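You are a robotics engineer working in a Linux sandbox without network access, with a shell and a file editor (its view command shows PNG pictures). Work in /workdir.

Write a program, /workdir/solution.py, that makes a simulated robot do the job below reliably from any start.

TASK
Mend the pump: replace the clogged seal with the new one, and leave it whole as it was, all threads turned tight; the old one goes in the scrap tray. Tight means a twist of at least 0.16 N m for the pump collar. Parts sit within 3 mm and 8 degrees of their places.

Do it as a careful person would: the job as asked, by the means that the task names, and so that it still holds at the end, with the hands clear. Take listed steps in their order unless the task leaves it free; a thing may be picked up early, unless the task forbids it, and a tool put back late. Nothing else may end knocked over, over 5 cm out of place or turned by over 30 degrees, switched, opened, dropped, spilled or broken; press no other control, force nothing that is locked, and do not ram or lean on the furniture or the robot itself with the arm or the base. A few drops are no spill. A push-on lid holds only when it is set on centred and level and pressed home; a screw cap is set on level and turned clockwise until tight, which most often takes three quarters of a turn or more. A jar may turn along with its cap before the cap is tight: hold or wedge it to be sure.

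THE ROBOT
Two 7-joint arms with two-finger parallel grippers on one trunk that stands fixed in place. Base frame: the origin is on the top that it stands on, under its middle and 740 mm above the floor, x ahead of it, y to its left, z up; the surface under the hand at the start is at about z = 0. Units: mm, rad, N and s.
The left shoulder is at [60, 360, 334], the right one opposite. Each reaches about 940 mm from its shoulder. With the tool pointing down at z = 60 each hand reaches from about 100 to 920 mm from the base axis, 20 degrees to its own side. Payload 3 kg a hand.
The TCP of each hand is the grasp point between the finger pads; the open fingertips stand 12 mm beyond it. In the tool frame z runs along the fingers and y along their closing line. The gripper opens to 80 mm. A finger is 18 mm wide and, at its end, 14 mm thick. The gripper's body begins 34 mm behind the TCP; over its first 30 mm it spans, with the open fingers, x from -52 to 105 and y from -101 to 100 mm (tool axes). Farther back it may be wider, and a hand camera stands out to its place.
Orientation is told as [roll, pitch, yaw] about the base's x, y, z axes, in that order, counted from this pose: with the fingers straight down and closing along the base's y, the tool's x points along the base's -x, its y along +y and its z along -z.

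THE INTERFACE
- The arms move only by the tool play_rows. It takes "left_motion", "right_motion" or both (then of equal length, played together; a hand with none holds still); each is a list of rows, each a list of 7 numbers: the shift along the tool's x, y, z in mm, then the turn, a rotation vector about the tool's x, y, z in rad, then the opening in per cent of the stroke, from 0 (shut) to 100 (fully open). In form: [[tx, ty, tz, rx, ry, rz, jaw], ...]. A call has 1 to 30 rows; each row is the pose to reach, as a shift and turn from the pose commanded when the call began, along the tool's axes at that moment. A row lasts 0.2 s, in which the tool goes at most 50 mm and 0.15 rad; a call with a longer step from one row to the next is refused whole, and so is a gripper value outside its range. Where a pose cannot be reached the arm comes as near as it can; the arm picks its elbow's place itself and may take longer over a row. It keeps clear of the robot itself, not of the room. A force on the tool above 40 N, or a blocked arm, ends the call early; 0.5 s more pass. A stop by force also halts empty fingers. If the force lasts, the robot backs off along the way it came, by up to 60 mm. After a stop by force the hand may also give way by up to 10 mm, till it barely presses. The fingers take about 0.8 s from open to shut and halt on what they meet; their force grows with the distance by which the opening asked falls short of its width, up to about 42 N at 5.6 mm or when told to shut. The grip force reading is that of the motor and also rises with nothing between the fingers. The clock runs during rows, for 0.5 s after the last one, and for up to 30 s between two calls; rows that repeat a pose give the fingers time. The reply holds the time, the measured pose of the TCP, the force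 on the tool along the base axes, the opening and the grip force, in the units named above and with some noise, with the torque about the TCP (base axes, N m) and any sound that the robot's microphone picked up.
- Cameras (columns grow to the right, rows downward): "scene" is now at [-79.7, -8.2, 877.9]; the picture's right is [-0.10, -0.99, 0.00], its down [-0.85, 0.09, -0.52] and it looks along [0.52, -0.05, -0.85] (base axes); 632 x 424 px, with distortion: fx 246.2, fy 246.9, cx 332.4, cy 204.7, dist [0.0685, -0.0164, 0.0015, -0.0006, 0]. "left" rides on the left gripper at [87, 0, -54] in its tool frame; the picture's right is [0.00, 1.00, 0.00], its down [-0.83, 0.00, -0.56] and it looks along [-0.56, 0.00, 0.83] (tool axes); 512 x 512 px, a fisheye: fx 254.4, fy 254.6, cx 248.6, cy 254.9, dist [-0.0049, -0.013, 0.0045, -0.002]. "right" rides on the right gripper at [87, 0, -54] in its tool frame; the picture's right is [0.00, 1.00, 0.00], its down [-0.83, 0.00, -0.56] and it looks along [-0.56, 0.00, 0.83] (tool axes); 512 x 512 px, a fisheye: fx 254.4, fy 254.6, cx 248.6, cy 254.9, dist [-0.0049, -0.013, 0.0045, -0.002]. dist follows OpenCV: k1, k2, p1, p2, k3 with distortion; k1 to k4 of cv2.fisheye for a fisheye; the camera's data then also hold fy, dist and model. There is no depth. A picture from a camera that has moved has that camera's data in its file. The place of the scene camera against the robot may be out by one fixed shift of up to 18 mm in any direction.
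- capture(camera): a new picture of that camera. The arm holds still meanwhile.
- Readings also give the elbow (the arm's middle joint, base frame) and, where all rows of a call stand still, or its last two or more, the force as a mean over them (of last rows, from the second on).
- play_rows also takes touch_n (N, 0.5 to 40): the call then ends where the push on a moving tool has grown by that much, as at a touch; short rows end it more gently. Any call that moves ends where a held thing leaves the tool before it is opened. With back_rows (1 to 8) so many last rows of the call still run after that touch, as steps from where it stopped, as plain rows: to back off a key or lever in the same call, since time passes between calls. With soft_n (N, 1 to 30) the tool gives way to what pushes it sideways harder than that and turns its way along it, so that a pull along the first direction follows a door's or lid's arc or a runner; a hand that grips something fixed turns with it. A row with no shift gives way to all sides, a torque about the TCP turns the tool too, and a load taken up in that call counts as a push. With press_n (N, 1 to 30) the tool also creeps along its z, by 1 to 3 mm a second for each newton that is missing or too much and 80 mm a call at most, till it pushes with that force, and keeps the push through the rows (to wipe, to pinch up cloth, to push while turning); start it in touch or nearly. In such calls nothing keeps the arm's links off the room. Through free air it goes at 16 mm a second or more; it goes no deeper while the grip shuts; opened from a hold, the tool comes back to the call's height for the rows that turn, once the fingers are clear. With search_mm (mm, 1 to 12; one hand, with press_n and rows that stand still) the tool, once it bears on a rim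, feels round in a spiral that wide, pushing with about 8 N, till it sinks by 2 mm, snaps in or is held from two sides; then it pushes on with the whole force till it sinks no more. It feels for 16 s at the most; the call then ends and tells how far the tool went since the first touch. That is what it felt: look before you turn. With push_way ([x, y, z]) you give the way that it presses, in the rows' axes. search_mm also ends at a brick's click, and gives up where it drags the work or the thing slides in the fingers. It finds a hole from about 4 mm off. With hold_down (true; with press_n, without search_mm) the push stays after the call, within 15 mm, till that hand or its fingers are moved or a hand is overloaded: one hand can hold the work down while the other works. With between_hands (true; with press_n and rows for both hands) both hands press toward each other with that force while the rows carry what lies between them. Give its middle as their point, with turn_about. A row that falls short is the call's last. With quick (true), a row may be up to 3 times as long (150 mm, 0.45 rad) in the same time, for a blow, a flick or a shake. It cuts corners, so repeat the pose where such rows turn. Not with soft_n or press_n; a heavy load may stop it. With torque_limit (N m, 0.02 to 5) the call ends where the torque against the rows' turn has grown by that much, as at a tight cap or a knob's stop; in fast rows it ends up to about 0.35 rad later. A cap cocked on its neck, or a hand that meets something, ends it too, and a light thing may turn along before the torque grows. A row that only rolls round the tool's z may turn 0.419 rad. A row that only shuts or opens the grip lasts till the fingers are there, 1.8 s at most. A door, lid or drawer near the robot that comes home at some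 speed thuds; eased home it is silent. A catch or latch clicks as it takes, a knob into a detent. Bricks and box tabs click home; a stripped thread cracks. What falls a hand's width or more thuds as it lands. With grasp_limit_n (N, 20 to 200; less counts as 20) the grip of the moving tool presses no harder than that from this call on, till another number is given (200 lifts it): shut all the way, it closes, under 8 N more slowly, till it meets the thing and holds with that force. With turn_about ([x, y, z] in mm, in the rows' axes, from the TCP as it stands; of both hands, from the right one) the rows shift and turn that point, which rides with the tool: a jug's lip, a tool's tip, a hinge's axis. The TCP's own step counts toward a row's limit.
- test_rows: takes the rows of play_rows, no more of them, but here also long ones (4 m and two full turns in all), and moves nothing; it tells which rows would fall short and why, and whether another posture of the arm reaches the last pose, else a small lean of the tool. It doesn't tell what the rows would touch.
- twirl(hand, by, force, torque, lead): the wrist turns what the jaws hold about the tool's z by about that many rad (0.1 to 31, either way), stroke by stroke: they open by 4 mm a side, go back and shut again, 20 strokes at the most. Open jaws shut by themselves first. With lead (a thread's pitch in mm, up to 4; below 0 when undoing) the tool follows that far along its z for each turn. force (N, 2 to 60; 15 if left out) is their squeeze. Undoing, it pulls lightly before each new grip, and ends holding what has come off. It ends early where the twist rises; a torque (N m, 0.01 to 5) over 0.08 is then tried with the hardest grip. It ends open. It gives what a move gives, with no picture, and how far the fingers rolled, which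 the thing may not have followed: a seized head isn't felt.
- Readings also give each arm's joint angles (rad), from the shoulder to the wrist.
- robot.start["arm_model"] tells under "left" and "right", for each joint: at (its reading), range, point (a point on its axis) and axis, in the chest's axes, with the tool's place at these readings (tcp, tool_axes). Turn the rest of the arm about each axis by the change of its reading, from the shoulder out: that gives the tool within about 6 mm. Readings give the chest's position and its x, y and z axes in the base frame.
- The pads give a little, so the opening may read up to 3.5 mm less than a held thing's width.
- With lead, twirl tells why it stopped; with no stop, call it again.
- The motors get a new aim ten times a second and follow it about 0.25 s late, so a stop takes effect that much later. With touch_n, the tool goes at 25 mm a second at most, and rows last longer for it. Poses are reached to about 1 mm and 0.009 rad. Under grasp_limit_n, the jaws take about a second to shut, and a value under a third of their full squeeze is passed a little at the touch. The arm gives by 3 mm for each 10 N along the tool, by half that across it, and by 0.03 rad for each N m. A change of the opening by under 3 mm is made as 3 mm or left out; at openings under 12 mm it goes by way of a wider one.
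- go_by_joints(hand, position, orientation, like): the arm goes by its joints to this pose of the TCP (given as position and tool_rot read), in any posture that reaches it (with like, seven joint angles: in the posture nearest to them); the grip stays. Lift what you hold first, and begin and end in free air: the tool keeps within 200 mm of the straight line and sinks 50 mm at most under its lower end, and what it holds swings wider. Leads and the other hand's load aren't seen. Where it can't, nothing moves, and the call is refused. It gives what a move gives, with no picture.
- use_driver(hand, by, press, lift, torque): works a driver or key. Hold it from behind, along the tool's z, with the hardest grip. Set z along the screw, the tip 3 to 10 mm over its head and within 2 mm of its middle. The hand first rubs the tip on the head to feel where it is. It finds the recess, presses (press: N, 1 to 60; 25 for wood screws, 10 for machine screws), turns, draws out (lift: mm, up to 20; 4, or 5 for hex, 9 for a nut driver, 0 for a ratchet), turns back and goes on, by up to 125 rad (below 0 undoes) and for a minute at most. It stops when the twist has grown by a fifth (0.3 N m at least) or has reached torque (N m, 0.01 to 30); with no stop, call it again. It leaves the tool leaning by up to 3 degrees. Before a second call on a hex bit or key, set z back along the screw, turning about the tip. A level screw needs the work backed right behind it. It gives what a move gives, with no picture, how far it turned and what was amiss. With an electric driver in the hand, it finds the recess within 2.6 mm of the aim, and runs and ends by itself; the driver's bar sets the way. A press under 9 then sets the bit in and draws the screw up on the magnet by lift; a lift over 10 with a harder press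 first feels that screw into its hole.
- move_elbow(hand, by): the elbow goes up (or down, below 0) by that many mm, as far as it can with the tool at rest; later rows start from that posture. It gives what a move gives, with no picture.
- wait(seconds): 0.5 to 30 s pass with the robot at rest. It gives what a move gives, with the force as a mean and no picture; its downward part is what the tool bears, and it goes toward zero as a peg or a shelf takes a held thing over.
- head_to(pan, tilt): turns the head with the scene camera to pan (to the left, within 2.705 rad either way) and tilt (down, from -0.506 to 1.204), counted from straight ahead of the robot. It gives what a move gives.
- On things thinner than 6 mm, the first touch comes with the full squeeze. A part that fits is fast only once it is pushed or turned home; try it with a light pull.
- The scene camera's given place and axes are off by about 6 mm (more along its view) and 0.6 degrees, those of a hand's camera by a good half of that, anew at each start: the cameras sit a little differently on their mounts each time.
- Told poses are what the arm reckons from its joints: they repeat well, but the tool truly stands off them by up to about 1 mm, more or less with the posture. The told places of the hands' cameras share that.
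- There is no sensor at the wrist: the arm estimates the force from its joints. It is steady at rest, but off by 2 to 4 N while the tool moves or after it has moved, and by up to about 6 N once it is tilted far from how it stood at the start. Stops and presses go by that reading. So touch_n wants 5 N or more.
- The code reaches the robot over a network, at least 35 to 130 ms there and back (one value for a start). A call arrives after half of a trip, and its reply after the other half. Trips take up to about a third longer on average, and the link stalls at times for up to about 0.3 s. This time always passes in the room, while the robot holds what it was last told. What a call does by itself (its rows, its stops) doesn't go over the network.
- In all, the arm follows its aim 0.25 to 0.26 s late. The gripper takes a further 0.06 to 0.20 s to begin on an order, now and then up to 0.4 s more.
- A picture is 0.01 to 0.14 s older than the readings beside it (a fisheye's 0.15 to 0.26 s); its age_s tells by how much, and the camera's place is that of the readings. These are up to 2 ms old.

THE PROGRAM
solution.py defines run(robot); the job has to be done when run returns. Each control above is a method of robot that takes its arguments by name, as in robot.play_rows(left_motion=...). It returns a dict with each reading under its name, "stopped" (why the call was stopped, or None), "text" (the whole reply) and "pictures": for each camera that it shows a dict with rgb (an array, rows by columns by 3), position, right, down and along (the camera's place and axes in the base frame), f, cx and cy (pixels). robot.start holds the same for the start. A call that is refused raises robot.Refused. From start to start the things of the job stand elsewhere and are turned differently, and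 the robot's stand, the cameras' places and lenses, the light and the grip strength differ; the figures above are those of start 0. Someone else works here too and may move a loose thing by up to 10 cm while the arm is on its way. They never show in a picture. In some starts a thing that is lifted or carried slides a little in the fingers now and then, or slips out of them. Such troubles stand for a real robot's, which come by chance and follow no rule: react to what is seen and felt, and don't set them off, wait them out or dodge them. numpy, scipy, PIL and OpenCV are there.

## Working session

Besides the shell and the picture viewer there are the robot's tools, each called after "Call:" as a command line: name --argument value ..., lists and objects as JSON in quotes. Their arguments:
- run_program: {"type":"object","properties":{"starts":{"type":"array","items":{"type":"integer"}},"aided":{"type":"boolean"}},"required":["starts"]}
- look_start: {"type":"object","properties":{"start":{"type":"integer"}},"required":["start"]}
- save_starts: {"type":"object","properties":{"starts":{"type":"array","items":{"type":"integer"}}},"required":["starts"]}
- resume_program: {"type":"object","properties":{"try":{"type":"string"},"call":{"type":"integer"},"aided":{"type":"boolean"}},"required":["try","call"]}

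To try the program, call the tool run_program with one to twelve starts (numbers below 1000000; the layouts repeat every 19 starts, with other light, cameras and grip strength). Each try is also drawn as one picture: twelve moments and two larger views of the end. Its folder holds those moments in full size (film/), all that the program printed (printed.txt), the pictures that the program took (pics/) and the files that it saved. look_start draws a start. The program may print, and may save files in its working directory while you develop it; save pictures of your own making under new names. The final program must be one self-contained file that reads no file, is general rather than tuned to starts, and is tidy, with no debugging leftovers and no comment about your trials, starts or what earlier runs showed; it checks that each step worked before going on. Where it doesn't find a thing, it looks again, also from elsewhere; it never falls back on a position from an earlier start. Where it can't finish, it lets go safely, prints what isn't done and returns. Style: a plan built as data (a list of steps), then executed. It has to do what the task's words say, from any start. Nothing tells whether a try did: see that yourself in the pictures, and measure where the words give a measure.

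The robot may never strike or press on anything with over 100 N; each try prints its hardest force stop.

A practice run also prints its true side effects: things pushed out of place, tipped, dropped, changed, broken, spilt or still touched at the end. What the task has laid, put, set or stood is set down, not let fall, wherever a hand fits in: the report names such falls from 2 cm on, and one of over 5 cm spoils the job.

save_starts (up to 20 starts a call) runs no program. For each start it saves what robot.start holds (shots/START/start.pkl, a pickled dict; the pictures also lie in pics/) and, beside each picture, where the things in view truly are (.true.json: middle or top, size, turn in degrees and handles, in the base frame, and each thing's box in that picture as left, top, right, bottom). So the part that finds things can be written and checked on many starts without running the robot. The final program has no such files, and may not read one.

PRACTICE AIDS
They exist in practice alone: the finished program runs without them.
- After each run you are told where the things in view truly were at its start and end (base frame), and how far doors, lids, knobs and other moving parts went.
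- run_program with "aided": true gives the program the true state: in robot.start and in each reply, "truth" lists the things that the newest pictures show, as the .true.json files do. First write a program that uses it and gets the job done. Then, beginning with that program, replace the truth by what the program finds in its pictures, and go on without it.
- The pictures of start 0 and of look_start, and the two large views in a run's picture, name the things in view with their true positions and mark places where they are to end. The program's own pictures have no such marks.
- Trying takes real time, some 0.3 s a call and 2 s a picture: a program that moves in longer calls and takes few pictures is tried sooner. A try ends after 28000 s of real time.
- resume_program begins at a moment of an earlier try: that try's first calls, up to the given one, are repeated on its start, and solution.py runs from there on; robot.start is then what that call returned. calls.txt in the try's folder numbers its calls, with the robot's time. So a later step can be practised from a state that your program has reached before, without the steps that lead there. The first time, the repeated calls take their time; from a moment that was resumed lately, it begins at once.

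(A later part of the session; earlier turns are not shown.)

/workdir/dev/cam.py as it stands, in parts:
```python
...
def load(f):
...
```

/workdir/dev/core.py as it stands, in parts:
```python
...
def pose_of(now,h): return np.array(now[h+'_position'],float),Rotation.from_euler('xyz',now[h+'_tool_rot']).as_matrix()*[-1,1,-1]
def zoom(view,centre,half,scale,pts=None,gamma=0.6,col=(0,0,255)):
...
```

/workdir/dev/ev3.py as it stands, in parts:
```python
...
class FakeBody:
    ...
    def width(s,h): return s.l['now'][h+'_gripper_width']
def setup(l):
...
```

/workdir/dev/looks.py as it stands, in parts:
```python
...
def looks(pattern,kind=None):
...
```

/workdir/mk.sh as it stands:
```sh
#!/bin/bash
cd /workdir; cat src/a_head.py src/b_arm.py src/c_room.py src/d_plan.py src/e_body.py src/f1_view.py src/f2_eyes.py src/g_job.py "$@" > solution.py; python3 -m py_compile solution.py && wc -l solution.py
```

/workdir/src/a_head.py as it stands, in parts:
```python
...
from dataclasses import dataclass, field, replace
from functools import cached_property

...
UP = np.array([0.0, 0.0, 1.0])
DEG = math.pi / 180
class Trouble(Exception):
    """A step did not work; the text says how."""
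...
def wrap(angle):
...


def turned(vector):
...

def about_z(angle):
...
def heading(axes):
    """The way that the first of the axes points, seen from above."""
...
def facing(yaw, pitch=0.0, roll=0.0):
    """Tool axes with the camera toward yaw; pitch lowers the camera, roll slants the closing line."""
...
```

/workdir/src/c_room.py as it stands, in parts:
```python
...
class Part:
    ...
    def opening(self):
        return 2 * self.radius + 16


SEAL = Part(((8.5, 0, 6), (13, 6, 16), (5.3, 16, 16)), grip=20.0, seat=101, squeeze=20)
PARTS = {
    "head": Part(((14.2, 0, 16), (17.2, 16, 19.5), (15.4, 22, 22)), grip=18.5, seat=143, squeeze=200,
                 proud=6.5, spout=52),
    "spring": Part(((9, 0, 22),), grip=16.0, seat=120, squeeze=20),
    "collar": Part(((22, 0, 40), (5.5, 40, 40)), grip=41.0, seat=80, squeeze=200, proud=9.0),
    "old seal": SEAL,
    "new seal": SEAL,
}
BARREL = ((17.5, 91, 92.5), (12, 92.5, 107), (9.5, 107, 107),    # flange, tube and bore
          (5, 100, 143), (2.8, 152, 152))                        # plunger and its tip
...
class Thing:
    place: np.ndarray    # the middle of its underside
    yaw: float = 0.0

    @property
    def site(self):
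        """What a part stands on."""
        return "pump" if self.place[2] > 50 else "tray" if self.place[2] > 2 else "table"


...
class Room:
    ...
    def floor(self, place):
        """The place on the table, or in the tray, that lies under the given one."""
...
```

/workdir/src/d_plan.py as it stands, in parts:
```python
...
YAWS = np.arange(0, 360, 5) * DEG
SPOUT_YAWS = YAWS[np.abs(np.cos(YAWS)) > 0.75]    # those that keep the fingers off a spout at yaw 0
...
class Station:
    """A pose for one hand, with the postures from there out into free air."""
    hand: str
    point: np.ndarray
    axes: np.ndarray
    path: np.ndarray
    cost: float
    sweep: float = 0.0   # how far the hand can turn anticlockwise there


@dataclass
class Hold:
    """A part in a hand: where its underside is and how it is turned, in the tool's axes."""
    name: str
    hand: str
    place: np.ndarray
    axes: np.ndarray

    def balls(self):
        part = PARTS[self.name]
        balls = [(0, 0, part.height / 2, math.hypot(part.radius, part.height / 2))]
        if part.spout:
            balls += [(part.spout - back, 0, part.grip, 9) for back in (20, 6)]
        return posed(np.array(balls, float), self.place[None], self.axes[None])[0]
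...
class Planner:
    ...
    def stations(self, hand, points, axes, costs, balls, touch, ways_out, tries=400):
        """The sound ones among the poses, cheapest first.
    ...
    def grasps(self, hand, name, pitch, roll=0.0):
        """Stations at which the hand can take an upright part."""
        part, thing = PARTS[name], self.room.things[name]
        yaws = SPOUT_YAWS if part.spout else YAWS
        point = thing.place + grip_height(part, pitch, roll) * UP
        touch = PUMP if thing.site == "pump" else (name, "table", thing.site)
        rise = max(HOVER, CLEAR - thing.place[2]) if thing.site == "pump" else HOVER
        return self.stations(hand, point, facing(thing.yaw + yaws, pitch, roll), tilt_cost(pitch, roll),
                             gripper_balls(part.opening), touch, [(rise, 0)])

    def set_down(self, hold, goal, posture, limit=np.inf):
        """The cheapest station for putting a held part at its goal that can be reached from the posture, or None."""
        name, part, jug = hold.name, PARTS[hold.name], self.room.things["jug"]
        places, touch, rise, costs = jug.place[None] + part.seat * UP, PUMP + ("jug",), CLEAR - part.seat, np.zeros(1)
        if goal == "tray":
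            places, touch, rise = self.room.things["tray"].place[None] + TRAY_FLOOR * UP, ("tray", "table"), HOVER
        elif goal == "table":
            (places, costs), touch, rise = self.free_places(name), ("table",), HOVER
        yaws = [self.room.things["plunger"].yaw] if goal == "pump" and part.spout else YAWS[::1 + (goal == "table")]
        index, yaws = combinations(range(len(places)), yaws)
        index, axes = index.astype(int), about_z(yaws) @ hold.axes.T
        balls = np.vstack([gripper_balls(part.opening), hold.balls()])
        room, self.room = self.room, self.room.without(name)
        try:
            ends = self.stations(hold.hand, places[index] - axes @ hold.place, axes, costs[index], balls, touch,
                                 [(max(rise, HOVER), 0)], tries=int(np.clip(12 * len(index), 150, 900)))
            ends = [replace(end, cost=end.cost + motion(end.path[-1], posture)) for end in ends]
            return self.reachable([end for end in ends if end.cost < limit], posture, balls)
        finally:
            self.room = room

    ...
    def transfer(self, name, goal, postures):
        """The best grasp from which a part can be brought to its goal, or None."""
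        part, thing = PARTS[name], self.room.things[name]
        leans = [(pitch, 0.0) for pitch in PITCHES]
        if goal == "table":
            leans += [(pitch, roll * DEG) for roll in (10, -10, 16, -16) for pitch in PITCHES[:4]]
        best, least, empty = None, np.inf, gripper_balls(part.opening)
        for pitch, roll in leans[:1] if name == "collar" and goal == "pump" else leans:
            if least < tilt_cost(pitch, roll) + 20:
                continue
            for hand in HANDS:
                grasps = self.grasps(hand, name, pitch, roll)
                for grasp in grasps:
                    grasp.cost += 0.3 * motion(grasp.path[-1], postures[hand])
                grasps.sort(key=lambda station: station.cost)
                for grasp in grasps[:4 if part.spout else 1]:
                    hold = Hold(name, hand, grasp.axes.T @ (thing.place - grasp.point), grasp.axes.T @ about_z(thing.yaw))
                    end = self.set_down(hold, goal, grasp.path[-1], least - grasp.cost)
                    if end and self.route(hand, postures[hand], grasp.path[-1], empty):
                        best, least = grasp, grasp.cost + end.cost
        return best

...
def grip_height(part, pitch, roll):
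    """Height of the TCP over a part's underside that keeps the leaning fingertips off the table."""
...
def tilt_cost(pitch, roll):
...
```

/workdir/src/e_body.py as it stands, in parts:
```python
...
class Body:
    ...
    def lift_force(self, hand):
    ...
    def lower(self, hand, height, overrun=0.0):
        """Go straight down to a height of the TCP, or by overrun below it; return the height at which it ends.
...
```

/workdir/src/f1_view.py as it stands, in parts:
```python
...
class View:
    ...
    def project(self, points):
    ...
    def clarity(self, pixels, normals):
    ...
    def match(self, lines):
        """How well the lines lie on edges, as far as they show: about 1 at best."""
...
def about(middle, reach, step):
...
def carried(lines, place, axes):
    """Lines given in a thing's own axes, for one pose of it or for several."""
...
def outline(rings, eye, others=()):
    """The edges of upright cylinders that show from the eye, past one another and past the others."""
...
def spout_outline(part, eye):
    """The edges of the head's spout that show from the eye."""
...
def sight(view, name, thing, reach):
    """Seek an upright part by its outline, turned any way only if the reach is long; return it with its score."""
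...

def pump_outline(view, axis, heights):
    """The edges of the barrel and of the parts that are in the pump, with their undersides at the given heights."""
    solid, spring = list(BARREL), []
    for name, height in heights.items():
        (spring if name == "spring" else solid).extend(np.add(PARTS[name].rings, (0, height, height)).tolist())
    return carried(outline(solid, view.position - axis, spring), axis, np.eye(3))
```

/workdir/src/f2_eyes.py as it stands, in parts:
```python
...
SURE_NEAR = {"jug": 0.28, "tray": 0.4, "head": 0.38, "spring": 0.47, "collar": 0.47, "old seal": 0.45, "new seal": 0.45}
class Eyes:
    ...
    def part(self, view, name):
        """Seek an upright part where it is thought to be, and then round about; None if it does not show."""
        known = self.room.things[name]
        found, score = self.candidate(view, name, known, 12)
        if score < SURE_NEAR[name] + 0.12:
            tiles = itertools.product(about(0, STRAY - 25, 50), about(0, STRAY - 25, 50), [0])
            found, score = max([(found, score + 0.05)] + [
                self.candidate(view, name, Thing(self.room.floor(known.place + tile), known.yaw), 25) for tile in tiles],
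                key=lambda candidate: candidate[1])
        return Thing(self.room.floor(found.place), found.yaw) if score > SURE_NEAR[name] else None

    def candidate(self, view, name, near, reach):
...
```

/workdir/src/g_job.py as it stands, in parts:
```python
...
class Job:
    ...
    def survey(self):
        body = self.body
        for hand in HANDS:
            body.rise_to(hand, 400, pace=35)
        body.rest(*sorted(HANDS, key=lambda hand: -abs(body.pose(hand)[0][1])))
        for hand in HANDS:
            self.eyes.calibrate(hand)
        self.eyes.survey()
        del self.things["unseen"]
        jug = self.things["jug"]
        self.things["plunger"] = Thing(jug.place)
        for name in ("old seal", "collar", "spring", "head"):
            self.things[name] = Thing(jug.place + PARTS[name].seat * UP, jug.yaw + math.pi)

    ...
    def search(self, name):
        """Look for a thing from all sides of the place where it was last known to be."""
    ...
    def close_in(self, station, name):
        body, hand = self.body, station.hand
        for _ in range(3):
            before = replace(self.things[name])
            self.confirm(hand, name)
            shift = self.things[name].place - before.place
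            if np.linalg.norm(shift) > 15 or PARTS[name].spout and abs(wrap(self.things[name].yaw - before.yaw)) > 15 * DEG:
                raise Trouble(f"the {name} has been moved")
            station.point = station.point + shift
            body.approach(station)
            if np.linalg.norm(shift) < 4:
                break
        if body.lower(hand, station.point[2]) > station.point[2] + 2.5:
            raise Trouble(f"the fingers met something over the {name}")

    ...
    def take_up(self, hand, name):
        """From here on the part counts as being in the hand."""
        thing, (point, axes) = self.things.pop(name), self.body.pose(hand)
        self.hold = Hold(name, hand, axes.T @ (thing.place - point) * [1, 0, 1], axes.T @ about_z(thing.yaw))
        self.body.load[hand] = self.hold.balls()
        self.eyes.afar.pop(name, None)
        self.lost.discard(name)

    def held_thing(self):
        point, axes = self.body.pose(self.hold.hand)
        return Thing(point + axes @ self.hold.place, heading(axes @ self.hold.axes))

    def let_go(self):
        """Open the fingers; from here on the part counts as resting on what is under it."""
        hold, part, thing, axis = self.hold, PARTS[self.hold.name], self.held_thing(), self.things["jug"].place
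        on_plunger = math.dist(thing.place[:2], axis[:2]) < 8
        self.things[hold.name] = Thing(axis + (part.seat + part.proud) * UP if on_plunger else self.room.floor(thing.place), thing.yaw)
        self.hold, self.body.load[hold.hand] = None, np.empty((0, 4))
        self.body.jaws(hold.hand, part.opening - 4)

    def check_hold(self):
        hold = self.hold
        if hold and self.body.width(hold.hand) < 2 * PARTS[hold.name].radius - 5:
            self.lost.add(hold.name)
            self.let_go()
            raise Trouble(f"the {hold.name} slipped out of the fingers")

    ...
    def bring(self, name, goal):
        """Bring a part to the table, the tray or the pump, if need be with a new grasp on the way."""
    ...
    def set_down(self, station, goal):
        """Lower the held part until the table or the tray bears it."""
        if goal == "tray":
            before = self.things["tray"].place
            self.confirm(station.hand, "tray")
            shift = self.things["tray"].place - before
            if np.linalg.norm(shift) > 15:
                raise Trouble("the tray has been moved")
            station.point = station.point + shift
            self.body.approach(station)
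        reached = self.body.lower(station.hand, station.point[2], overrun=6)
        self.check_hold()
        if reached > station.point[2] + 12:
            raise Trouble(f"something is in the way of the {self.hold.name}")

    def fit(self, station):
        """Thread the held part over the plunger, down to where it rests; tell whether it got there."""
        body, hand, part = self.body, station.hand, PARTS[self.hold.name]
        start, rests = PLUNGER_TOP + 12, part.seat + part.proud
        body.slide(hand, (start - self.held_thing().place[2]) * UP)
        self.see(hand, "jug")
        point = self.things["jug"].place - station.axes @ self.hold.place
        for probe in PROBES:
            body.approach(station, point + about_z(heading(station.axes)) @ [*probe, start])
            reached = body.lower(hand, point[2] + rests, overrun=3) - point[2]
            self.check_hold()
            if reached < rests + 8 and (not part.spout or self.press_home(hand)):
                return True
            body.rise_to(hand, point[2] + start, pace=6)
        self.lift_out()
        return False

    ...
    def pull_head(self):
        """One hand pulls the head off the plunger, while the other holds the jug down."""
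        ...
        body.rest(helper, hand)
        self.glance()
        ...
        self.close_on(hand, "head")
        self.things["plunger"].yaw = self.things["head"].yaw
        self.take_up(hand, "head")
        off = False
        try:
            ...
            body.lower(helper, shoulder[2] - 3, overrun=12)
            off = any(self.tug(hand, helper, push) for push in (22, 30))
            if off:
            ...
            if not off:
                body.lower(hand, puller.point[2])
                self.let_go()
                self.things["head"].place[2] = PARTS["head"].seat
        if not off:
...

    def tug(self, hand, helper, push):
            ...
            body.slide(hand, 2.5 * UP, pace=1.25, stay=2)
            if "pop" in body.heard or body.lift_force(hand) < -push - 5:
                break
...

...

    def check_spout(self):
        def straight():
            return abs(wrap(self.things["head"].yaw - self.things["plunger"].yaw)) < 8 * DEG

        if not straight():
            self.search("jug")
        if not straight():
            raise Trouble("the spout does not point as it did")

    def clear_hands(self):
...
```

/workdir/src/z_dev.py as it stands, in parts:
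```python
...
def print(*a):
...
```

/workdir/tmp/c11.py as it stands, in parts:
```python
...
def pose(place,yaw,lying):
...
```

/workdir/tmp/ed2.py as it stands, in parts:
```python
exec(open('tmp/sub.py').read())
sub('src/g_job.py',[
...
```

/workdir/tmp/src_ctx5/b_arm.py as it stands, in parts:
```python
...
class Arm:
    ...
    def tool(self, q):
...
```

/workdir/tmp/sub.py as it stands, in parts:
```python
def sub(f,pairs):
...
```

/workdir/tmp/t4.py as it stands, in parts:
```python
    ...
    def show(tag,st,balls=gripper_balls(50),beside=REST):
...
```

```bash
cd /workdir; export OMP_NUM_THREADS=1; ls runs/027_start221; for s in 027_start221 027_start222 028_start229; do echo == $s; cut -c1-215 runs/$s/log.txt | grep -v "glance.*[0-9]$" | grep -E -A14 "put the spring back: done"; grep -E "see.*head" runs/$s/log.txt | head -3| cut -c1-200; done; cat > tmp/h1.py <<'E'
import json,glob,numpy as np
for d in sorted(glob.glob('runs/02[5-8]*')):
    L=json.load(open(d+'/looks.json')); seq=[]
    for l in L:
        t=[t for t in l['truth'] if t['name']=='pump head']
        if t and l['cam']!='scene':
            s=(t[0]['yaw'],int((t[0].get('centre') or t[0]['top'])[2]),l['hold'] and l['hold'][0]=='head' and 'H' or '')
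            if not seq or seq[-1]!=s: seq.append(s)
    print(d[-3:],seq[0],seq[-3:])
E
python3 tmp/h1.py
```

```text
calls.txt
film
film.png
log.txt
looks.json
pics
printed.txt
solution.py
== 027_start221
 500 put the spring back: done
 506   station right [ 419.9 -209.8   18.5] [-110.    0.    0.]
 517    see #40 right head True [ 419.8 -208.9    0. ] shift [-0.1  0.9  0. ] err [0.5 0.5 0. ] yaw -1.3 yaw 109.7 [0.57] 
 522    lower right to 18.5: -0.6 [-0.8, -0.8, 0.6]
 523    width 32.5
 527   station right [170.7  50.1 161. ] [-40.   0.   0.]
 537    see #42 right jug True [170.7  49.7   0. ] shift [-0.2 -0.2  0. ] err [ 0.7 -0.3  0. ]  [0.71] held err [-0.6  1.   1. ] yaw 4.6 TILT 1
 541    lower right to 167.5: -0.3 [-0.5, 1.0, 5.3]
 549    | play_rows heard: snap
 551    pressed True [171.3  50.7 142.3]
 556    see #43 right head True [170.1  49.8   0. ] shift [-0.6  0.1  0. ] err [ 0.1 -0.2  0. ] yaw 175.3 [0.56] 
 556 press the head on: done
 556 check the spout: done
 563 take the hands clear: done
 563 The pump is mended.
  59    see #7 right head True [170.9  49.8   0. ] shift [ 0.4 -0.2  0. ] err [ 0.9 -0.2  0. ] yaw 179.8 [0.56] 
 113    see #9 right head True [ 419.9 -209.8    0. ] shift [-0.2 -0.4  0. ] err [ 0.6 -0.5  0. ] yaw -1.4 yaw 109.6 [0.66] 
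 517    see #40 right head True [ 419.8 -208.9    0. ] shift [-0.1  0.9  0. ] err [0.5 0.5 0. ] yaw -1.3 yaw 109.7 [0.57] 
== 027_start222
 486 put the spring back: done
 489   station right [ 329.8 -194.7   18.5] [52.  0.  0.]
 497    see #41 right head True [ 329.3 -195.8    0. ] shift [-0.5 -1.1  0. ] err [-0.7 -0.9  0. ] yaw -0.1 yaw -103.1 [0.6] 
 502    lower right to 18.5: +0.1 [-1.6, 1.1, -0.9]
 503    width 32.6
 506   station right [169.8 149.9 161.6] [-25.  -0.  -0.]
 514    see #43 right jug True [170.3 150.2   0. ] shift [0.6 0.4 0. ] err [0.3 0.2 0. ]  [0.73] held err [-0.8  0.6  0.8] yaw -5.4 TILT 1
 518    lower right to 168.1: +0.4 [0.0, 1.8, 1.4]
 527    | play_rows heard: snap
 529    pressed True [170.1 151.4 143.6]
 532    see #44 right head True [169.2 150.4   0. ] shift [-1.   0.2  0. ] err [-0.8  0.4  0. ] yaw 185.1 [0.57] 
 532 press the head on: done
 532 check the spout: done
 540 take the hands clear: done
 540 The pump is mended.
  66    see #7 right head True [170.  149.9   0. ] shift [ 0.3 -0.6  0. ] err [-0.  -0.1  0. ] yaw 179.5 [0.43] 
 122    see #9 right head True [ 329.8 -194.7    0. ] shift [-0.2  0.3  0. ] err [-0.1  0.2  0. ] yaw 0.3 yaw -102.7 [0.66] 
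 497    see #41 right head True [ 329.3 -195.8    0. ] shift [-0.5 -1.1  0. ] err [-0.7 -0.9  0. ] yaw -0.1 yaw -103.1 [0.6] 
== 028_start229
 512 put the spring back: done
 521   station left [ 119.9 -135.6   18.5] [80.  0.  0.]
 531    see #42 left head True [ 120.2 -135.8    0. ] shift [ 0.3 -0.2  0. ] err [ 0.2 -1.5  0. ] yaw -0.1 yaw 99.9 [0.63] 
 536    lower left to 18.5: +0.6 [-0.6, 0.8, 1.4]
 538    width 32.5
 541   station left [169.8  49.2 162.1] [160.  -0.  -0.]
 547    see #44 left jug True [171.   49.7   0. ] shift [1.5 0.3 0. ] err [ 1.  -0.3  0. ]  [0.47] held err [ 2.  -1.2  1. ] yaw 4.1 TILT 1
 551    lower left to 168.6: -0.2 [-1.0, 0.9, 2.3]
 560    | play_rows heard: snap
 562    pressed True [171.7  49.  142.5]
 566    see #45 left head True [170.9  49.2   0. ] shift [-0.1 -0.5  0. ] err [ 0.9 -0.8  0. ] yaw -184.5 [0.42] 
 566 press the head on: done
 566 check the spout: done
 574 take the hands clear: done
 574 The pump is mended.
  61    see #7 left head True [171.2  48.6   0. ] shift [ 1.7 -0.7  0. ] err [ 1.2 -1.4  0. ] yaw 180.3 [0.41] 
 110    see #9 left head True [ 119.9 -135.6    0. ] shift [ 0.1 -0.3  0. ] err [-0.1 -1.4  0. ] yaw 0.3 yaw 100.3 [0.61] 
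 531    see #42 left head True [ 120.2 -135.8    0. ] shift [ 0.3 -0.2  0. ] err [ 0.2 -1.5  0. ] yaw -0.1 yaw 99.9 [0.63] 
105 (-90.0, 154, '') [(31.0, 11, ''), (-91.0, 175, 'H'), (-91.0, 153, '')]
110 (-90.0, 154, '') [(10.0, 11, ''), (-90.0, 175, 'H'), (-90.0, 154, '')]
112 (-90.0, 154, '') [(-139.0, 11, ''), (-90.0, 176, 'H'), (-90.0, 155, '')]
116 (-90.0, 154, '') [(-90.0, 154, ''), (20.0, 11, '')]
200 (-90.0, 154, '') [(-147.0, 11, ''), (-91.0, 174, 'H'), (-91.0, 154, '')]
201 (-90.0, 154, '') [(-20.0, 11, ''), (-89.0, 175, 'H'), (-89.0, 154, '')]
202 (-90.0, 154, '') [(-180.0, 11, ''), (-89.0, 176, 'H'), (-89.0, 154, '')]
203 (-90.0, 154, '') [(-11.0, 11, ''), (-89.0, 175, 'H'), (-89.0, 154, '')]
204 (-90.0, 154, '') [(-109.0, 11, ''), (-90.0, 175, 'H'), (-90.0, 154, '')]
205 (-90.0, 154, '') [(11.0, 11, ''), (-91.0, 175, 'H'), (-91.0, 155, '')]
206 (-90.0, 154, '') [(11.0, 11, ''), (-91.0, 174, 'H'), (-91.0, 154, '')]
207 (-90.0, 154, '') [(-86.0, 11, ''), (-87.0, 175, 'H'), (-87.0, 155, '')]
208 (-90.0, 154, '') [(-129.0, 11, ''), (-90.0, 175, 'H'), (-90.0, 155, '')]
209 (-90.0, 154, '') [(-179.0, 11, ''), (-91.0, 176, 'H'), (-91.0, 154, '')]
210 (-90.0, 154, '') [(30.0, 11, ''), (-91.0, 176, 'H'), (-92.0, 154, '')]
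211 (-90.0, 154, '') [(-9.0, 11, ''), (-90.0, 175, 'H'), (-90.0, 154, '')]
212 (-90.0, 154, '') [(-47.0, 11, ''), (-90.0, 175, 'H'), (-90.0, 154, '')]
213 (-90.0, 154, '') [(8.0, 11, ''), (-91.0, 175, 'H'), (-91.0, 154, '')]
214 (-90.0, 154, '') [(46.0, 11, ''), (-90.0, 175, 'H'), (-90.0, 154, '')]
215 (-90.0, 154, '') [(-50.0, 11, ''), (-89.0, 175, 'H'), (-89.0, 153, '')]
216 (-90.0, 154, '') [(-90.0, 154, ''), (85.0, 11, '')]
217 (-90.0, 154, '') [(-120.0, 11, ''), (-90.0, 175, 'H'), (-90.0, 154, '')]
218 (-90.0, 154, '') [(-137.0, 11, ''), (-91.0, 174, 'H'), (-91.0, 155, '')]
219 (-90.0, 154, '') [(-120.0, 11, ''), (-90.0, 176, 'H'), (-90.0, 154, '')]
220 (-90.0, 154, '') [(-130.0, 11, ''), (-91.0, 175, 'H'), (-91.0, 154, '')]
221 (-90.0, 154, '') [(-159.0, 11, ''), (-95.0, 175, 'H'), (-95.0, 153, '')]
222 (-90.0, 154, '') [(-13.0, 11, ''), (-85.0, 174, 'H'), (-85.0, 154, '')]
223 (-90.0, 154, '') [(-110.0, 11, ''), (-91.0, 175, 'H'), (-91.0, 154, '')]
224 (-90.0, 154, '') [(131.0, 11, ''), (-90.0, 175, 'H'), (-90.0, 154, '')]
225 (-90.0, 154, '') [(141.0, 11, ''), (-91.0, 175, 'H'), (-91.0, 154, '')]
226 (-90.0, 154, '') [(-130.0, 11, ''), (-90.0, 175, 'H'), (-90.0, 154, '')]
227 (-90.0, 154, '') [(-19.0, 11, ''), (-90.0, 175, 'H'), (-90.0, 154, '')]
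228 (-90.0, 154, '') [(-130.0, 11, ''), (-90.0, 174, 'H'), (-90.0, 154, '')]
229 (-90.0, 154, '') [(-170.0, 11, ''), (-94.0, 175, 'H'), (-94.0, 154, '')]
230 (-90.0, 154, '') [(-9.0, 11, ''), (-90.0, 175, 'H'), (-90.0, 154, '')]
231 (-90.0, 154, '') [(-50.0, 11, ''), (-90.0, 176, 'H'), (-90.0, 154, '')]
232 (-90.0, 154, '') [(-9.0, 11, ''), (-91.0, 175, 'H'), (-91.0, 154, '')]
233 (-90.0, 154, '') [(-90.0, 154, ''), (-88.0, 158, ''), (-18.0, 11, '')]
234 (-90.0, 154, '') [(-50.0, 11, ''), (-88.0, 175, 'H'), (-88.0, 154, '')]
```

```bash
cd /workdir; export OMP_NUM_THREADS=1; cat > tmp/h2.py <<'E'
exec(open('dev/ev3.py').read())
ims=[]
for l in looks('02[5-8]*'):
    if l['cam']=='scene' or not l['hold'] or l['hold'][0]!='head' or l['hold'][1]!=l['cam']: continue
    t=l['T'].get('pump head'); e,v=setup(l); p,R=pose_of(l['now'],l['cam'])
    place=p+R@np.array(l['hold'][2]); yaw=heading(R@np.array(l['hold'][3])); part=PARTS['head']
    turns=about(0,0.3,0.5*DEG)
    sc=[v.match(carried(spout_outline(part,(v.position-place)@ax),place,ax)) for ax in about_z(yaw+turns)]
    y=yaw+turns[np.argmax(sc)]
    f,s=sight(v,'head',Thing(place,yaw),0)
    tr=(t['yaw']-90)*DEG
    print(l['file'][-24:-10],'rel %4.0f'%(wrap(yaw-heading(R))/DEG),'believed %.1f'%(wrap(yaw-tr)/DEG),'spout %.1f (%.2f)'%(wrap(y-tr)/DEG,max(sc)),'sight %.1f (%.2f)'%(wrap(f.yaw-tr)/DEG,s),f.place-place)
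    ax=about_z(y); ims.append(zoom(v,v.project(place+20*UP),(110,110),1.5,v.project(carried(spout_outline(part,(v.position-place)@ax),place,ax)[:,:3])))
cv2.imwrite('tmp/m2.png',np.vstack([np.hstack(ims[i:i+4]) for i in (0,4,8)]))
E
python3 tmp/h2.py
```

```text
art105/pics/33 rel  151 believed 0.8 spout 1.8 (0.78) sight 0.5 (0.21) [-4.38 -0.85  0.  ]
rt110/pics/356 rel -151 believed 0.1 spout -0.9 (0.54) sight -0.7 (0.15) [-3.95  0.27  0.  ]
rt112/pics/352 rel  161 believed -0.5 spout 0.0 (0.39) sight 2.1 (0.12) [-6.67  1.11  0.  ]
art200/pics/35 rel   -4 believed 0.8 spout 0.8 (0.54) sight -0.2 (0.11) [ 0.36 -0.58  0.  ]
rt201/pics/320 rel  -35 believed -0.9 spout -2.9 (0.46) sight 0.3 (0.21) [0.38 2.05 0.  ]
rt202/pics/346 rel -169 believed -0.9 spout 1.1 (0.58) sight -0.1 (0.20) [ 1.21 -0.79  0.  ]
rt203/pics/351 rel  -36 believed -0.5 spout -1.5 (0.52) sight 0.4 (0.23) [0.48 1.4  0.  ]
rt204/pics/324 rel  -30 believed -0.4 spout -1.9 (0.72) sight 0.0 (0.28) [0.12 1.36 0.  ]
rt205/pics/348 rel -150 believed 0.0 spout -1.0 (0.52) sight -0.4 (0.15) [-4.02  0.42  0.  ]
rt206/pics/336 rel   11 believed 0.2 spout 0.7 (0.54) sight 1.5 (0.11) [-0.02  0.82  0.  ]
rt207/pics/347 rel    6 believed -3.0 spout -0.5 (0.45) sight -0.9 (0.10) [-1.02 -0.33  0.  ]
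rt208/pics/336 rel  -36 believed -0.4 spout -1.4 (0.56) sight 0.2 (0.23) [-0.25  1.24  0.  ]
rt209/pics/348 rel -178 believed 0.1 spout -0.4 (0.51) sight -1.9 (0.19) [-4.22 -0.86  0.  ]
rt210/pics/344 rel   26 believed 0.6 spout 1.6 (0.50) sight 0.1 (0.20) [ 0.88 -1.17  0.  ]
rt211/pics/332 rel  -30 believed -0.3 spout -0.8 (0.53) sight 0.6 (0.19) [-0.2   1.26  0.  ]
rt212/pics/366 rel   30 believed -0.2 spout 0.8 (0.83) sight -0.6 (0.38) [ 0.12 -0.75  0.  ]
rt213/pics/436 rel  142 believed -0.4 spout 0.1 (0.70) sight -0.4 (0.16) [-0.01 -0.39  0.  ]
rt214/pics/340 rel  154 believed 0.4 spout 1.9 (0.59) sight -0.6 (0.28) [-4.42 -1.56  0.  ]
rt215/pics/463 rel -166 believed -0.8 spout -17.8 (0.40) sight -1.4 (0.03) [-4.87  0.12  0.  ]
rt217/pics/327 rel  -19 believed -0.9 spout -1.4 (0.44) sight 0.9 (0.19) [0.62 1.51 0.  ]
rt218/pics/378 rel  142 believed 0.3 spout 3.8 (0.55) sight 1.4 (0.15) [-0.59 -1.62  0.  ]
art219/pics/34 rel   30 believed 0.1 spout 1.6 (0.58) sight -1.9 (0.26) [ 0.17 -2.35  0.  ]
rt220/pics/335 rel  -30 believed 1.0 spout -1.5 (0.59) sight 0.5 (0.26) [-0.24  1.16  0.  ]
rt221/pics/340 rel -140 believed 4.6 spout -0.9 (0.62) sight 0.3 (0.16) [-1.74  1.    0.  ]
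rt222/pics/351 rel -155 believed -5.4 spout -1.4 (0.76) sight 0.3 (0.20) [-4.    0.58  0.  ]
rt223/pics/323 rel  151 believed 0.8 spout 2.8 (0.66) sight 1.2 (0.19) [-5.58 -1.01  0.  ]
rt224/pics/335 rel  169 believed -1.3 spout 0.2 (1.02) sight 0.2 (0.29) [ 0.   -0.04  0.  ]
rt225/pics/340 rel  152 believed 0.1 spout 1.6 (0.60) sight -2.7 (0.24) [-5.52 -2.62  0.  ]
rt226/pics/351 rel  -30 believed -0.4 spout -1.9 (0.50) sight 0.7 (0.21) [0.16 1.42 0.  ]
rt227/pics/340 rel  -25 believed -0.3 spout -1.3 (0.59) sight -0.1 (0.22) [0.58 0.89 0.  ]
rt228/pics/345 rel  141 believed 0.3 spout 2.3 (0.66) sight 0.5 (0.16) [-0.12 -1.27  0.  ]
art229/pics/35 rel   20 believed 4.1 spout 1.1 (0.56) sight 0.5 (0.17) [-0.51 -0.27  0.  ]
rt230/pics/341 rel  -39 believed -1.0 spout -3.5 (0.55) sight -0.5 (0.27) [0.57 1.84 0.  ]
rt231/pics/374 rel   30 believed -0.0 spout 0.5 (0.83) sight -0.2 (0.39) [-1.01 -0.35  0.  ]
rt232/pics/409 rel   32 believed 0.5 spout 1.5 (0.82) sight -0.0 (0.36) [-0.   -0.86  0.  ]
rt234/pics/483 rel -162 believed -2.0 spout -3.0 (0.25) sight 14.5 (0.14) [-3.94  1.83  0.  ]
```

View /workdir/tmp/m2.png

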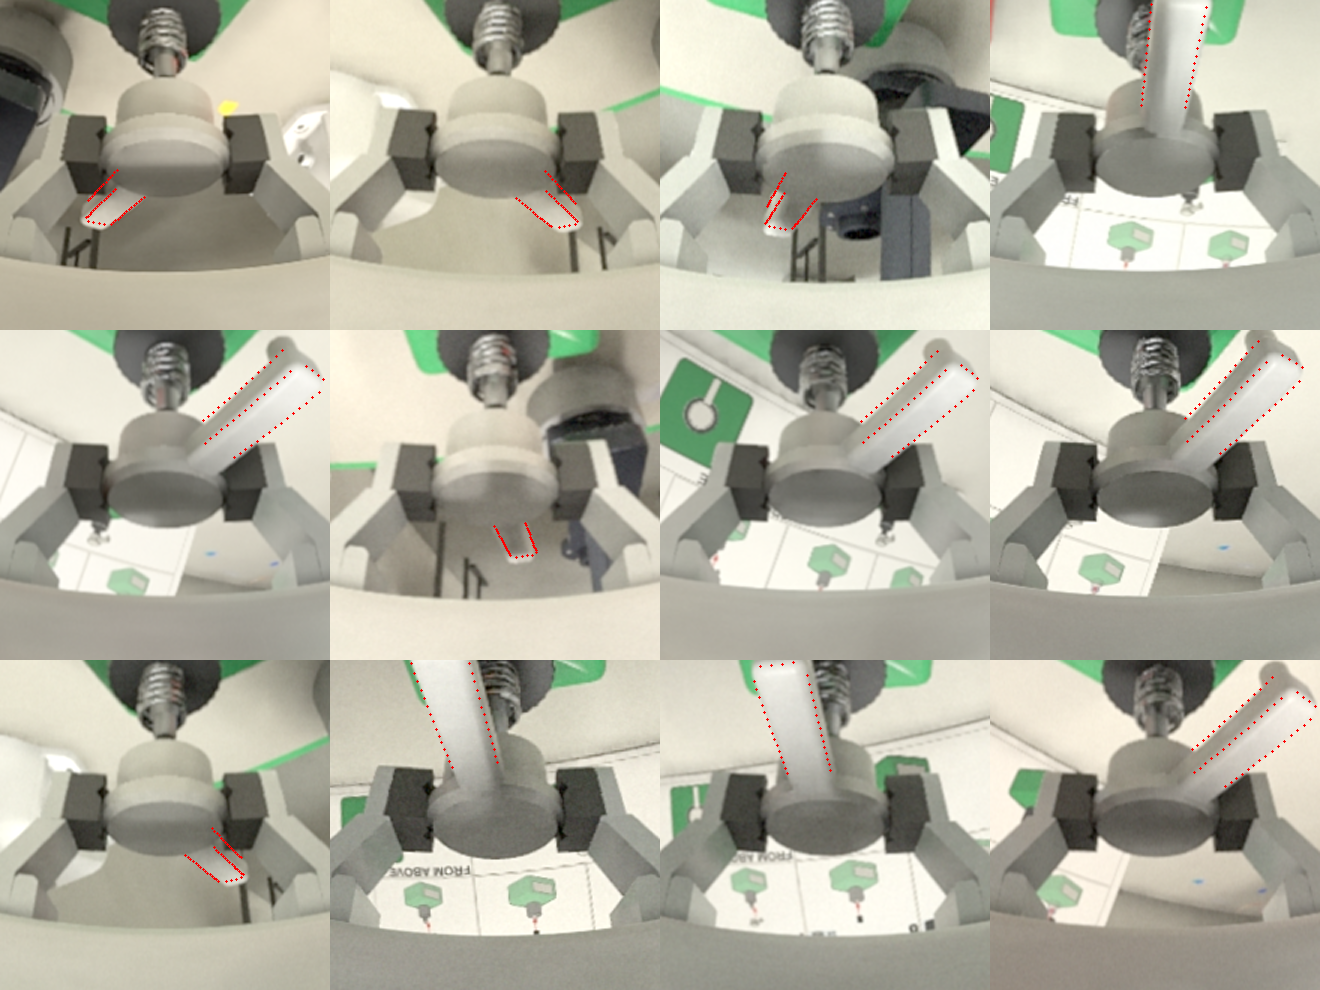

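```bash
cd /workdir; export OMP_NUM_THREADS=1; cp -r src tmp/src_ctx6; cat tmp/sub.py; cat tmp/t4.py | head -40; cat > tmp/e1.py <<'E'
exec(open('tmp/sub.py').read())
sub('src/c_room.py',[
('''        return 2 * self.radius + 16

''','''        return 2 * self.radius + 16

    @property
    def overlap(self):
        """How far it can slide down in the fingers before it leaves them."""
        return self.height - self.grip + 12

    def stance(self, thing):
        """Where the middle of its underside is, and its axes."""
        axes = about_z(thing.yaw) @ turned([0, thing.lying * math.pi / 2, 0])
        return thing.place + thing.lying * (self.radius * UP - self.height / 2 * axes[..., 2]), axes

'''),
('''    place: np.ndarray    # the middle of its underside
    yaw: float = 0.0
''','''    place: np.ndarray    # the middle of what it rests on
    yaw: float = 0.0
    lying: bool = False  # fallen on its side, with its top toward the yaw
''')])
sub('src/d_plan.py',[
('''    axes: np.ndarray

    def balls(self):''','''    axes: np.ndarray
    lying: bool          # whether it lay on its side when it was taken

    @classmethod
    def of(cls, name, thing, hand, point, axes):
        """The hold of fingers that close on a thing. They turn one that lies square; its top is the end at the wrist."""
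        if thing.lying:
            thing = replace(thing, yaw=heading(axes) + math.pi * (axes[2, 0] > 0))
        place, own = PARTS[name].stance(thing)
        return cls(name, hand, axes.T @ (place - point) * [1, 0, 1], axes.T @ own, thing.lying)

    def thing(self, point, axes):
        """The part as it is at a pose of the tool."""
        part, place, own = PARTS[self.name], point + axes @ self.place, axes @ self.axes
        if own[2, 2] > 0.7:
            return Thing(place, heading(own))
        return Thing(place + part.height / 2 * own[:, 2] - part.radius * UP, heading(own[:, 2:]), True)

    def balls(self):'''),
('''        """Stations at which the hand can take an upright part."""
        part, thing = PARTS[name], self.room.things[name]
        yaws = SPOUT_YAWS if part.spout else YAWS
        point = thing.place + grip_height(part, pitch, roll) * UP
''','''        """Stations at which the hand can take a part; one that lies is taken across, near the end toward the wrist."""
        part, thing = PARTS[name], self.room.things[name]
        yaws = thing.yaw + (YAWS[::36] if thing.lying else SPOUT_YAWS if part.spout else YAWS)
        along = thing.lying * np.sign(pitch) * (part.grip + 1.5 - part.height / 2)
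        points = thing.place + about_z(yaws) @ [along, 0, grip_height(part, pitch, roll)]
'''),
('''self.stations(hand, point, facing(thing.yaw + yaws, pitch, roll), tilt_cost(pitch, roll),''','''self.stations(hand, points, facing(yaws, pitch, roll), tilt_cost(pitch, roll),'''),
('''        index, axes = index.astype(int), about_z(yaws) @ hold.axes.T
''','''        index = index.astype(int)
        places, axes = part.stance(Thing(places[index], yaws, hold.lying and goal != "pump"))
        axes = axes @ hold.axes.T
'''),
('''self.stations(hold.hand, places[index] - axes @ hold.place,''','''self.stations(hold.hand, places - axes @ hold.place,'''),
('''                for grasp in grasps[:4 if part.spout else 1]:
                    hold = Hold(name, hand, grasp.axes.T @ (thing.place - grasp.point), grasp.axes.T @ about_z(thing.yaw))
''','''                for grasp in grasps[:4 if part.spout or thing.lying else 1]:
                    hold = Hold.of(name, thing, hand, grasp.point, grasp.axes)
''')])
sub('src/f1_view.py',[
('''def pump_outline(''','''def coiling(view, spring):
    """How well the edges in the picture run along the coils of the spring."""
    part = PARTS["spring"]
    place, axes = part.stance(spring)
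    coils = [(part.radius - 0.7, height, height) for height in np.arange(1, part.height, 2)]
    lines = carried(outline(coils, (view.position - place) @ axes, [(part.radius - 0.9, 0, part.height)]), place, axes)
    pixels, normals = view.normals(lines[None])
    spacing = np.abs(((view.project(lines[:, :3] + axes[:, 2]) - pixels) * normals).sum(-1))
    return (view.clarity(pixels, normals) * np.sqrt(spacing)).sum()


def repose(view, spring):
    """The spring as it stands or lies, by its coils; of those of a standing one, fewer show."""
    lying = max((Thing(spring.place, yaw, True) for yaw in about(spring.yaw, math.pi / 2, 5 * DEG)), key=partial(coiling, view))
    standing = Thing(spring.place)
    return lying if coiling(view, lying) > 2.1 * coiling(view, standing) else standing


def pump_outline(''')])
sub('src/a_head.py',[('import cached_property','import cached_property, partial')])
sub('src/f2_eyes.py',[
('''"""Seek an upright part where''','''"""Seek a part where'''),
('''        return Thing(self.room.floor(found.place), found.yaw) if score > SURE_NEAR[name] else None
''','''        if score <= SURE_NEAR[name]:
            return None
        place = self.room.floor(found.place)
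        return repose(view, Thing(place, known.yaw)) if name == "spring" else Thing(place, found.yaw)
''')])
sub('src/g_job.py',[
('''        self.things["plunger"] = Thing(jug.place)
''','''        self.things["plunger"] = Thing(jug.place, None)    # its yaw will be the way that the spout pointed
'''),
('''            shift = self.things[name].place - before.place
            if np.linalg.norm(shift) > 15 or PARTS[name].spout and abs(wrap(self.things[name].yaw - before.yaw)) > 15 * DEG:
''','''            thing = self.things[name]
            shift, turn = thing.place - before.place, abs(wrap(thing.yaw - before.yaw)) * bool(PARTS[name].spout or thing.lying)
            if np.linalg.norm(shift) > 15 or turn > 16 * DEG or thing.lying != before.lying:
'''),
('''        thing, (point, axes) = self.things.pop(name), self.body.pose(hand)
        self.hold = Hold(name, hand, axes.T @ (thing.place - point) * [1, 0, 1], axes.T @ about_z(thing.yaw))
''','''        self.hold = Hold.of(name, self.things.pop(name), hand, *self.body.pose(hand))
'''),
('''        point, axes = self.body.pose(self.hold.hand)
        return Thing(point + axes @ self.hold.place, heading(axes @ self.hold.axes))
''','''        return self.hold.thing(*self.body.pose(self.hold.hand))
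'''),
('''        self.things[hold.name] = Thing(axis + (part.seat + part.proud) * UP if on_plunger else self.room.floor(thing.place), thing.yaw)
''','''        thing.place = axis + (part.seat + part.proud) * UP if on_plunger else self.room.floor(thing.place)
        self.things[hold.name] = thing
'''),
('''    def check_hold(self):
        hold = self.hold
        if hold and self.body.width(hold.hand) < 2 * PARTS[hold.name].radius - 5:
''','''    def slipped(self):
        return self.body.width(self.hold.hand) < 2 * PARTS[self.hold.name].radius - 5

    def check_hold(self):
        hold = self.hold
        if hold and self.slipped():
'''),
('''reached > station.point[2] + 12:''','''reached > station.point[2] + PARTS[self.hold.name].overlap + 2:'''),
('''reached < rests + 8 and''','''reached < rests + part.overlap and'''),
('''        self.things["plunger"].yaw = self.things["head"].yaw
''','''        if self.things["plunger"].yaw is None:
            self.things["plunger"].yaw = self.things["head"].yaw
'''),
('''for push in (22, 30))''','''for push in (22, 30) if not self.slipped())'''),
('''                body.lower(hand, puller.point[2])
                self.let_go()
''','''                if not self.slipped():
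                    body.lower(hand, puller.point[2])
                self.let_go()
'''),
('''            if "pop" in body.heard or body.lift_force(hand) < -push - 5:''','''            if "pop" in body.heard or body.lift_force(hand) < -push - 5 or self.slipped():'''),
('''    def check_spout(self):
        def straight():
            return abs(wrap(self.things["head"].yaw - self.things["plunger"].yaw)) < 8 * DEG

        if not straight():
            self.search("jug")
        if not straight():
            raise Trouble("the spout does not point as it did")
''','''    def check_spout(self):
        """The head may have turned in the fingers; if so, pull it off and press it on anew."""
        self.bring("head", "pump")
        if abs(wrap(self.things["head"].yaw - self.things["plunger"].yaw)) > 4.5 * DEG:
            self.pull_head()
            raise Trouble("the spout did not point as before")
'''),
])
E
python3 tmp/e1.py; ./mk.sh src/z_dev.py
```

```text
def sub(f,pairs):
    s=open(f).read()
    for a,b in pairs:
        assert s.count(a)==1,(f,a,s.count(a)); s=s.replace(a,b)
    open(f,'w').write(s)
exec(''.join(open(f).read() for f in ('src/a_head.py','src/b_arm.py','src/c_room.py','src/d_plan.py','tmp/off.py')))
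def ang(R):
    return np.round(Rotation.from_matrix(R*[1,-1,-1]).as_euler('yxz')[[2,0,1]]/DEG)
for i in map(int,sys.argv[1:]):
    s=lay.start(i); room=room_of(i); P=Planner(s,room); J=room.things['jug'].place; t0=time.time()
    P.rest={h:REST for h in HANDS}; Q=dict(P.rest)
    def show(tag,st,balls=gripper_balls(50),beside=REST):
        if st is None: print('  ',tag,'NONE !!!!!'); return
        r=P.route(st.hand,Q[st.hand],st.path[-1],balls,beside); Q[st.hand]=st.path[-1]
        print('  %-14s %-5s'%(tag,st.hand),st.point.round(),ang(st.axes),'c%.0f'%st.cost,st.path[0],'sw',st.sweep,'route',len(r) if r else 'NONE !!!!','%.0fs'%(time.time()-t0))
    print('layout',i,J)
    pr=P.pulls()
    if not pr: print('no pull'); continue
    a,b=pr; show('hold',b,gripper_balls(0)); show('pull',a,gripper_balls(50),b.path[-1]); Q[b.hand]=P.rest[b.hand]
    def put(name,goal,g):
        th=room.things[name]
        hold=Hold(name,g.hand,g.axes.T@(th.place-g.point),g.axes.T@about_z(th.yaw))
        e=P.set_down(hold,goal,Q[g.hand])
        room.things.pop(name)
        if not e: print('   no set down !!!!',name); return
        show(' > '+goal,e); T=e.axes@g.axes.T
        if goal!='pump' or name in('head','spring'): room.things[name]=Thing(e.point-T@(g.point-th.place),th.yaw+math.atan2(T[1,0],T[0,0]))
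    def move(name,goal):
        g=P.transfer(name,goal,Q)
        if g is None and goal!='table':
            print('   via table'); move(name,'table'); g=P.transfer(name,goal,Q)
        if g is None: print('   NO TRANSFER !!!!',name); return
        Q[other(g.hand)]=P.rest[other(g.hand)]
        show(name,g); put(name,goal,g)
    put('head','table',a); move('spring','table')
    st=min(filter(None,map(P.strokes,HANDS)),key=lambda s:s.cost); show('strokes',st)
    room.things['collar']=Thing(J+80*UP); put('collar','table',st)
    room.things['old seal']=Thing(J+101*UP); move('old seal','tray'); move('new seal','pump'); move('collar','pump'); move('spring','pump'); move('head','pump')
1810 solution.py
```

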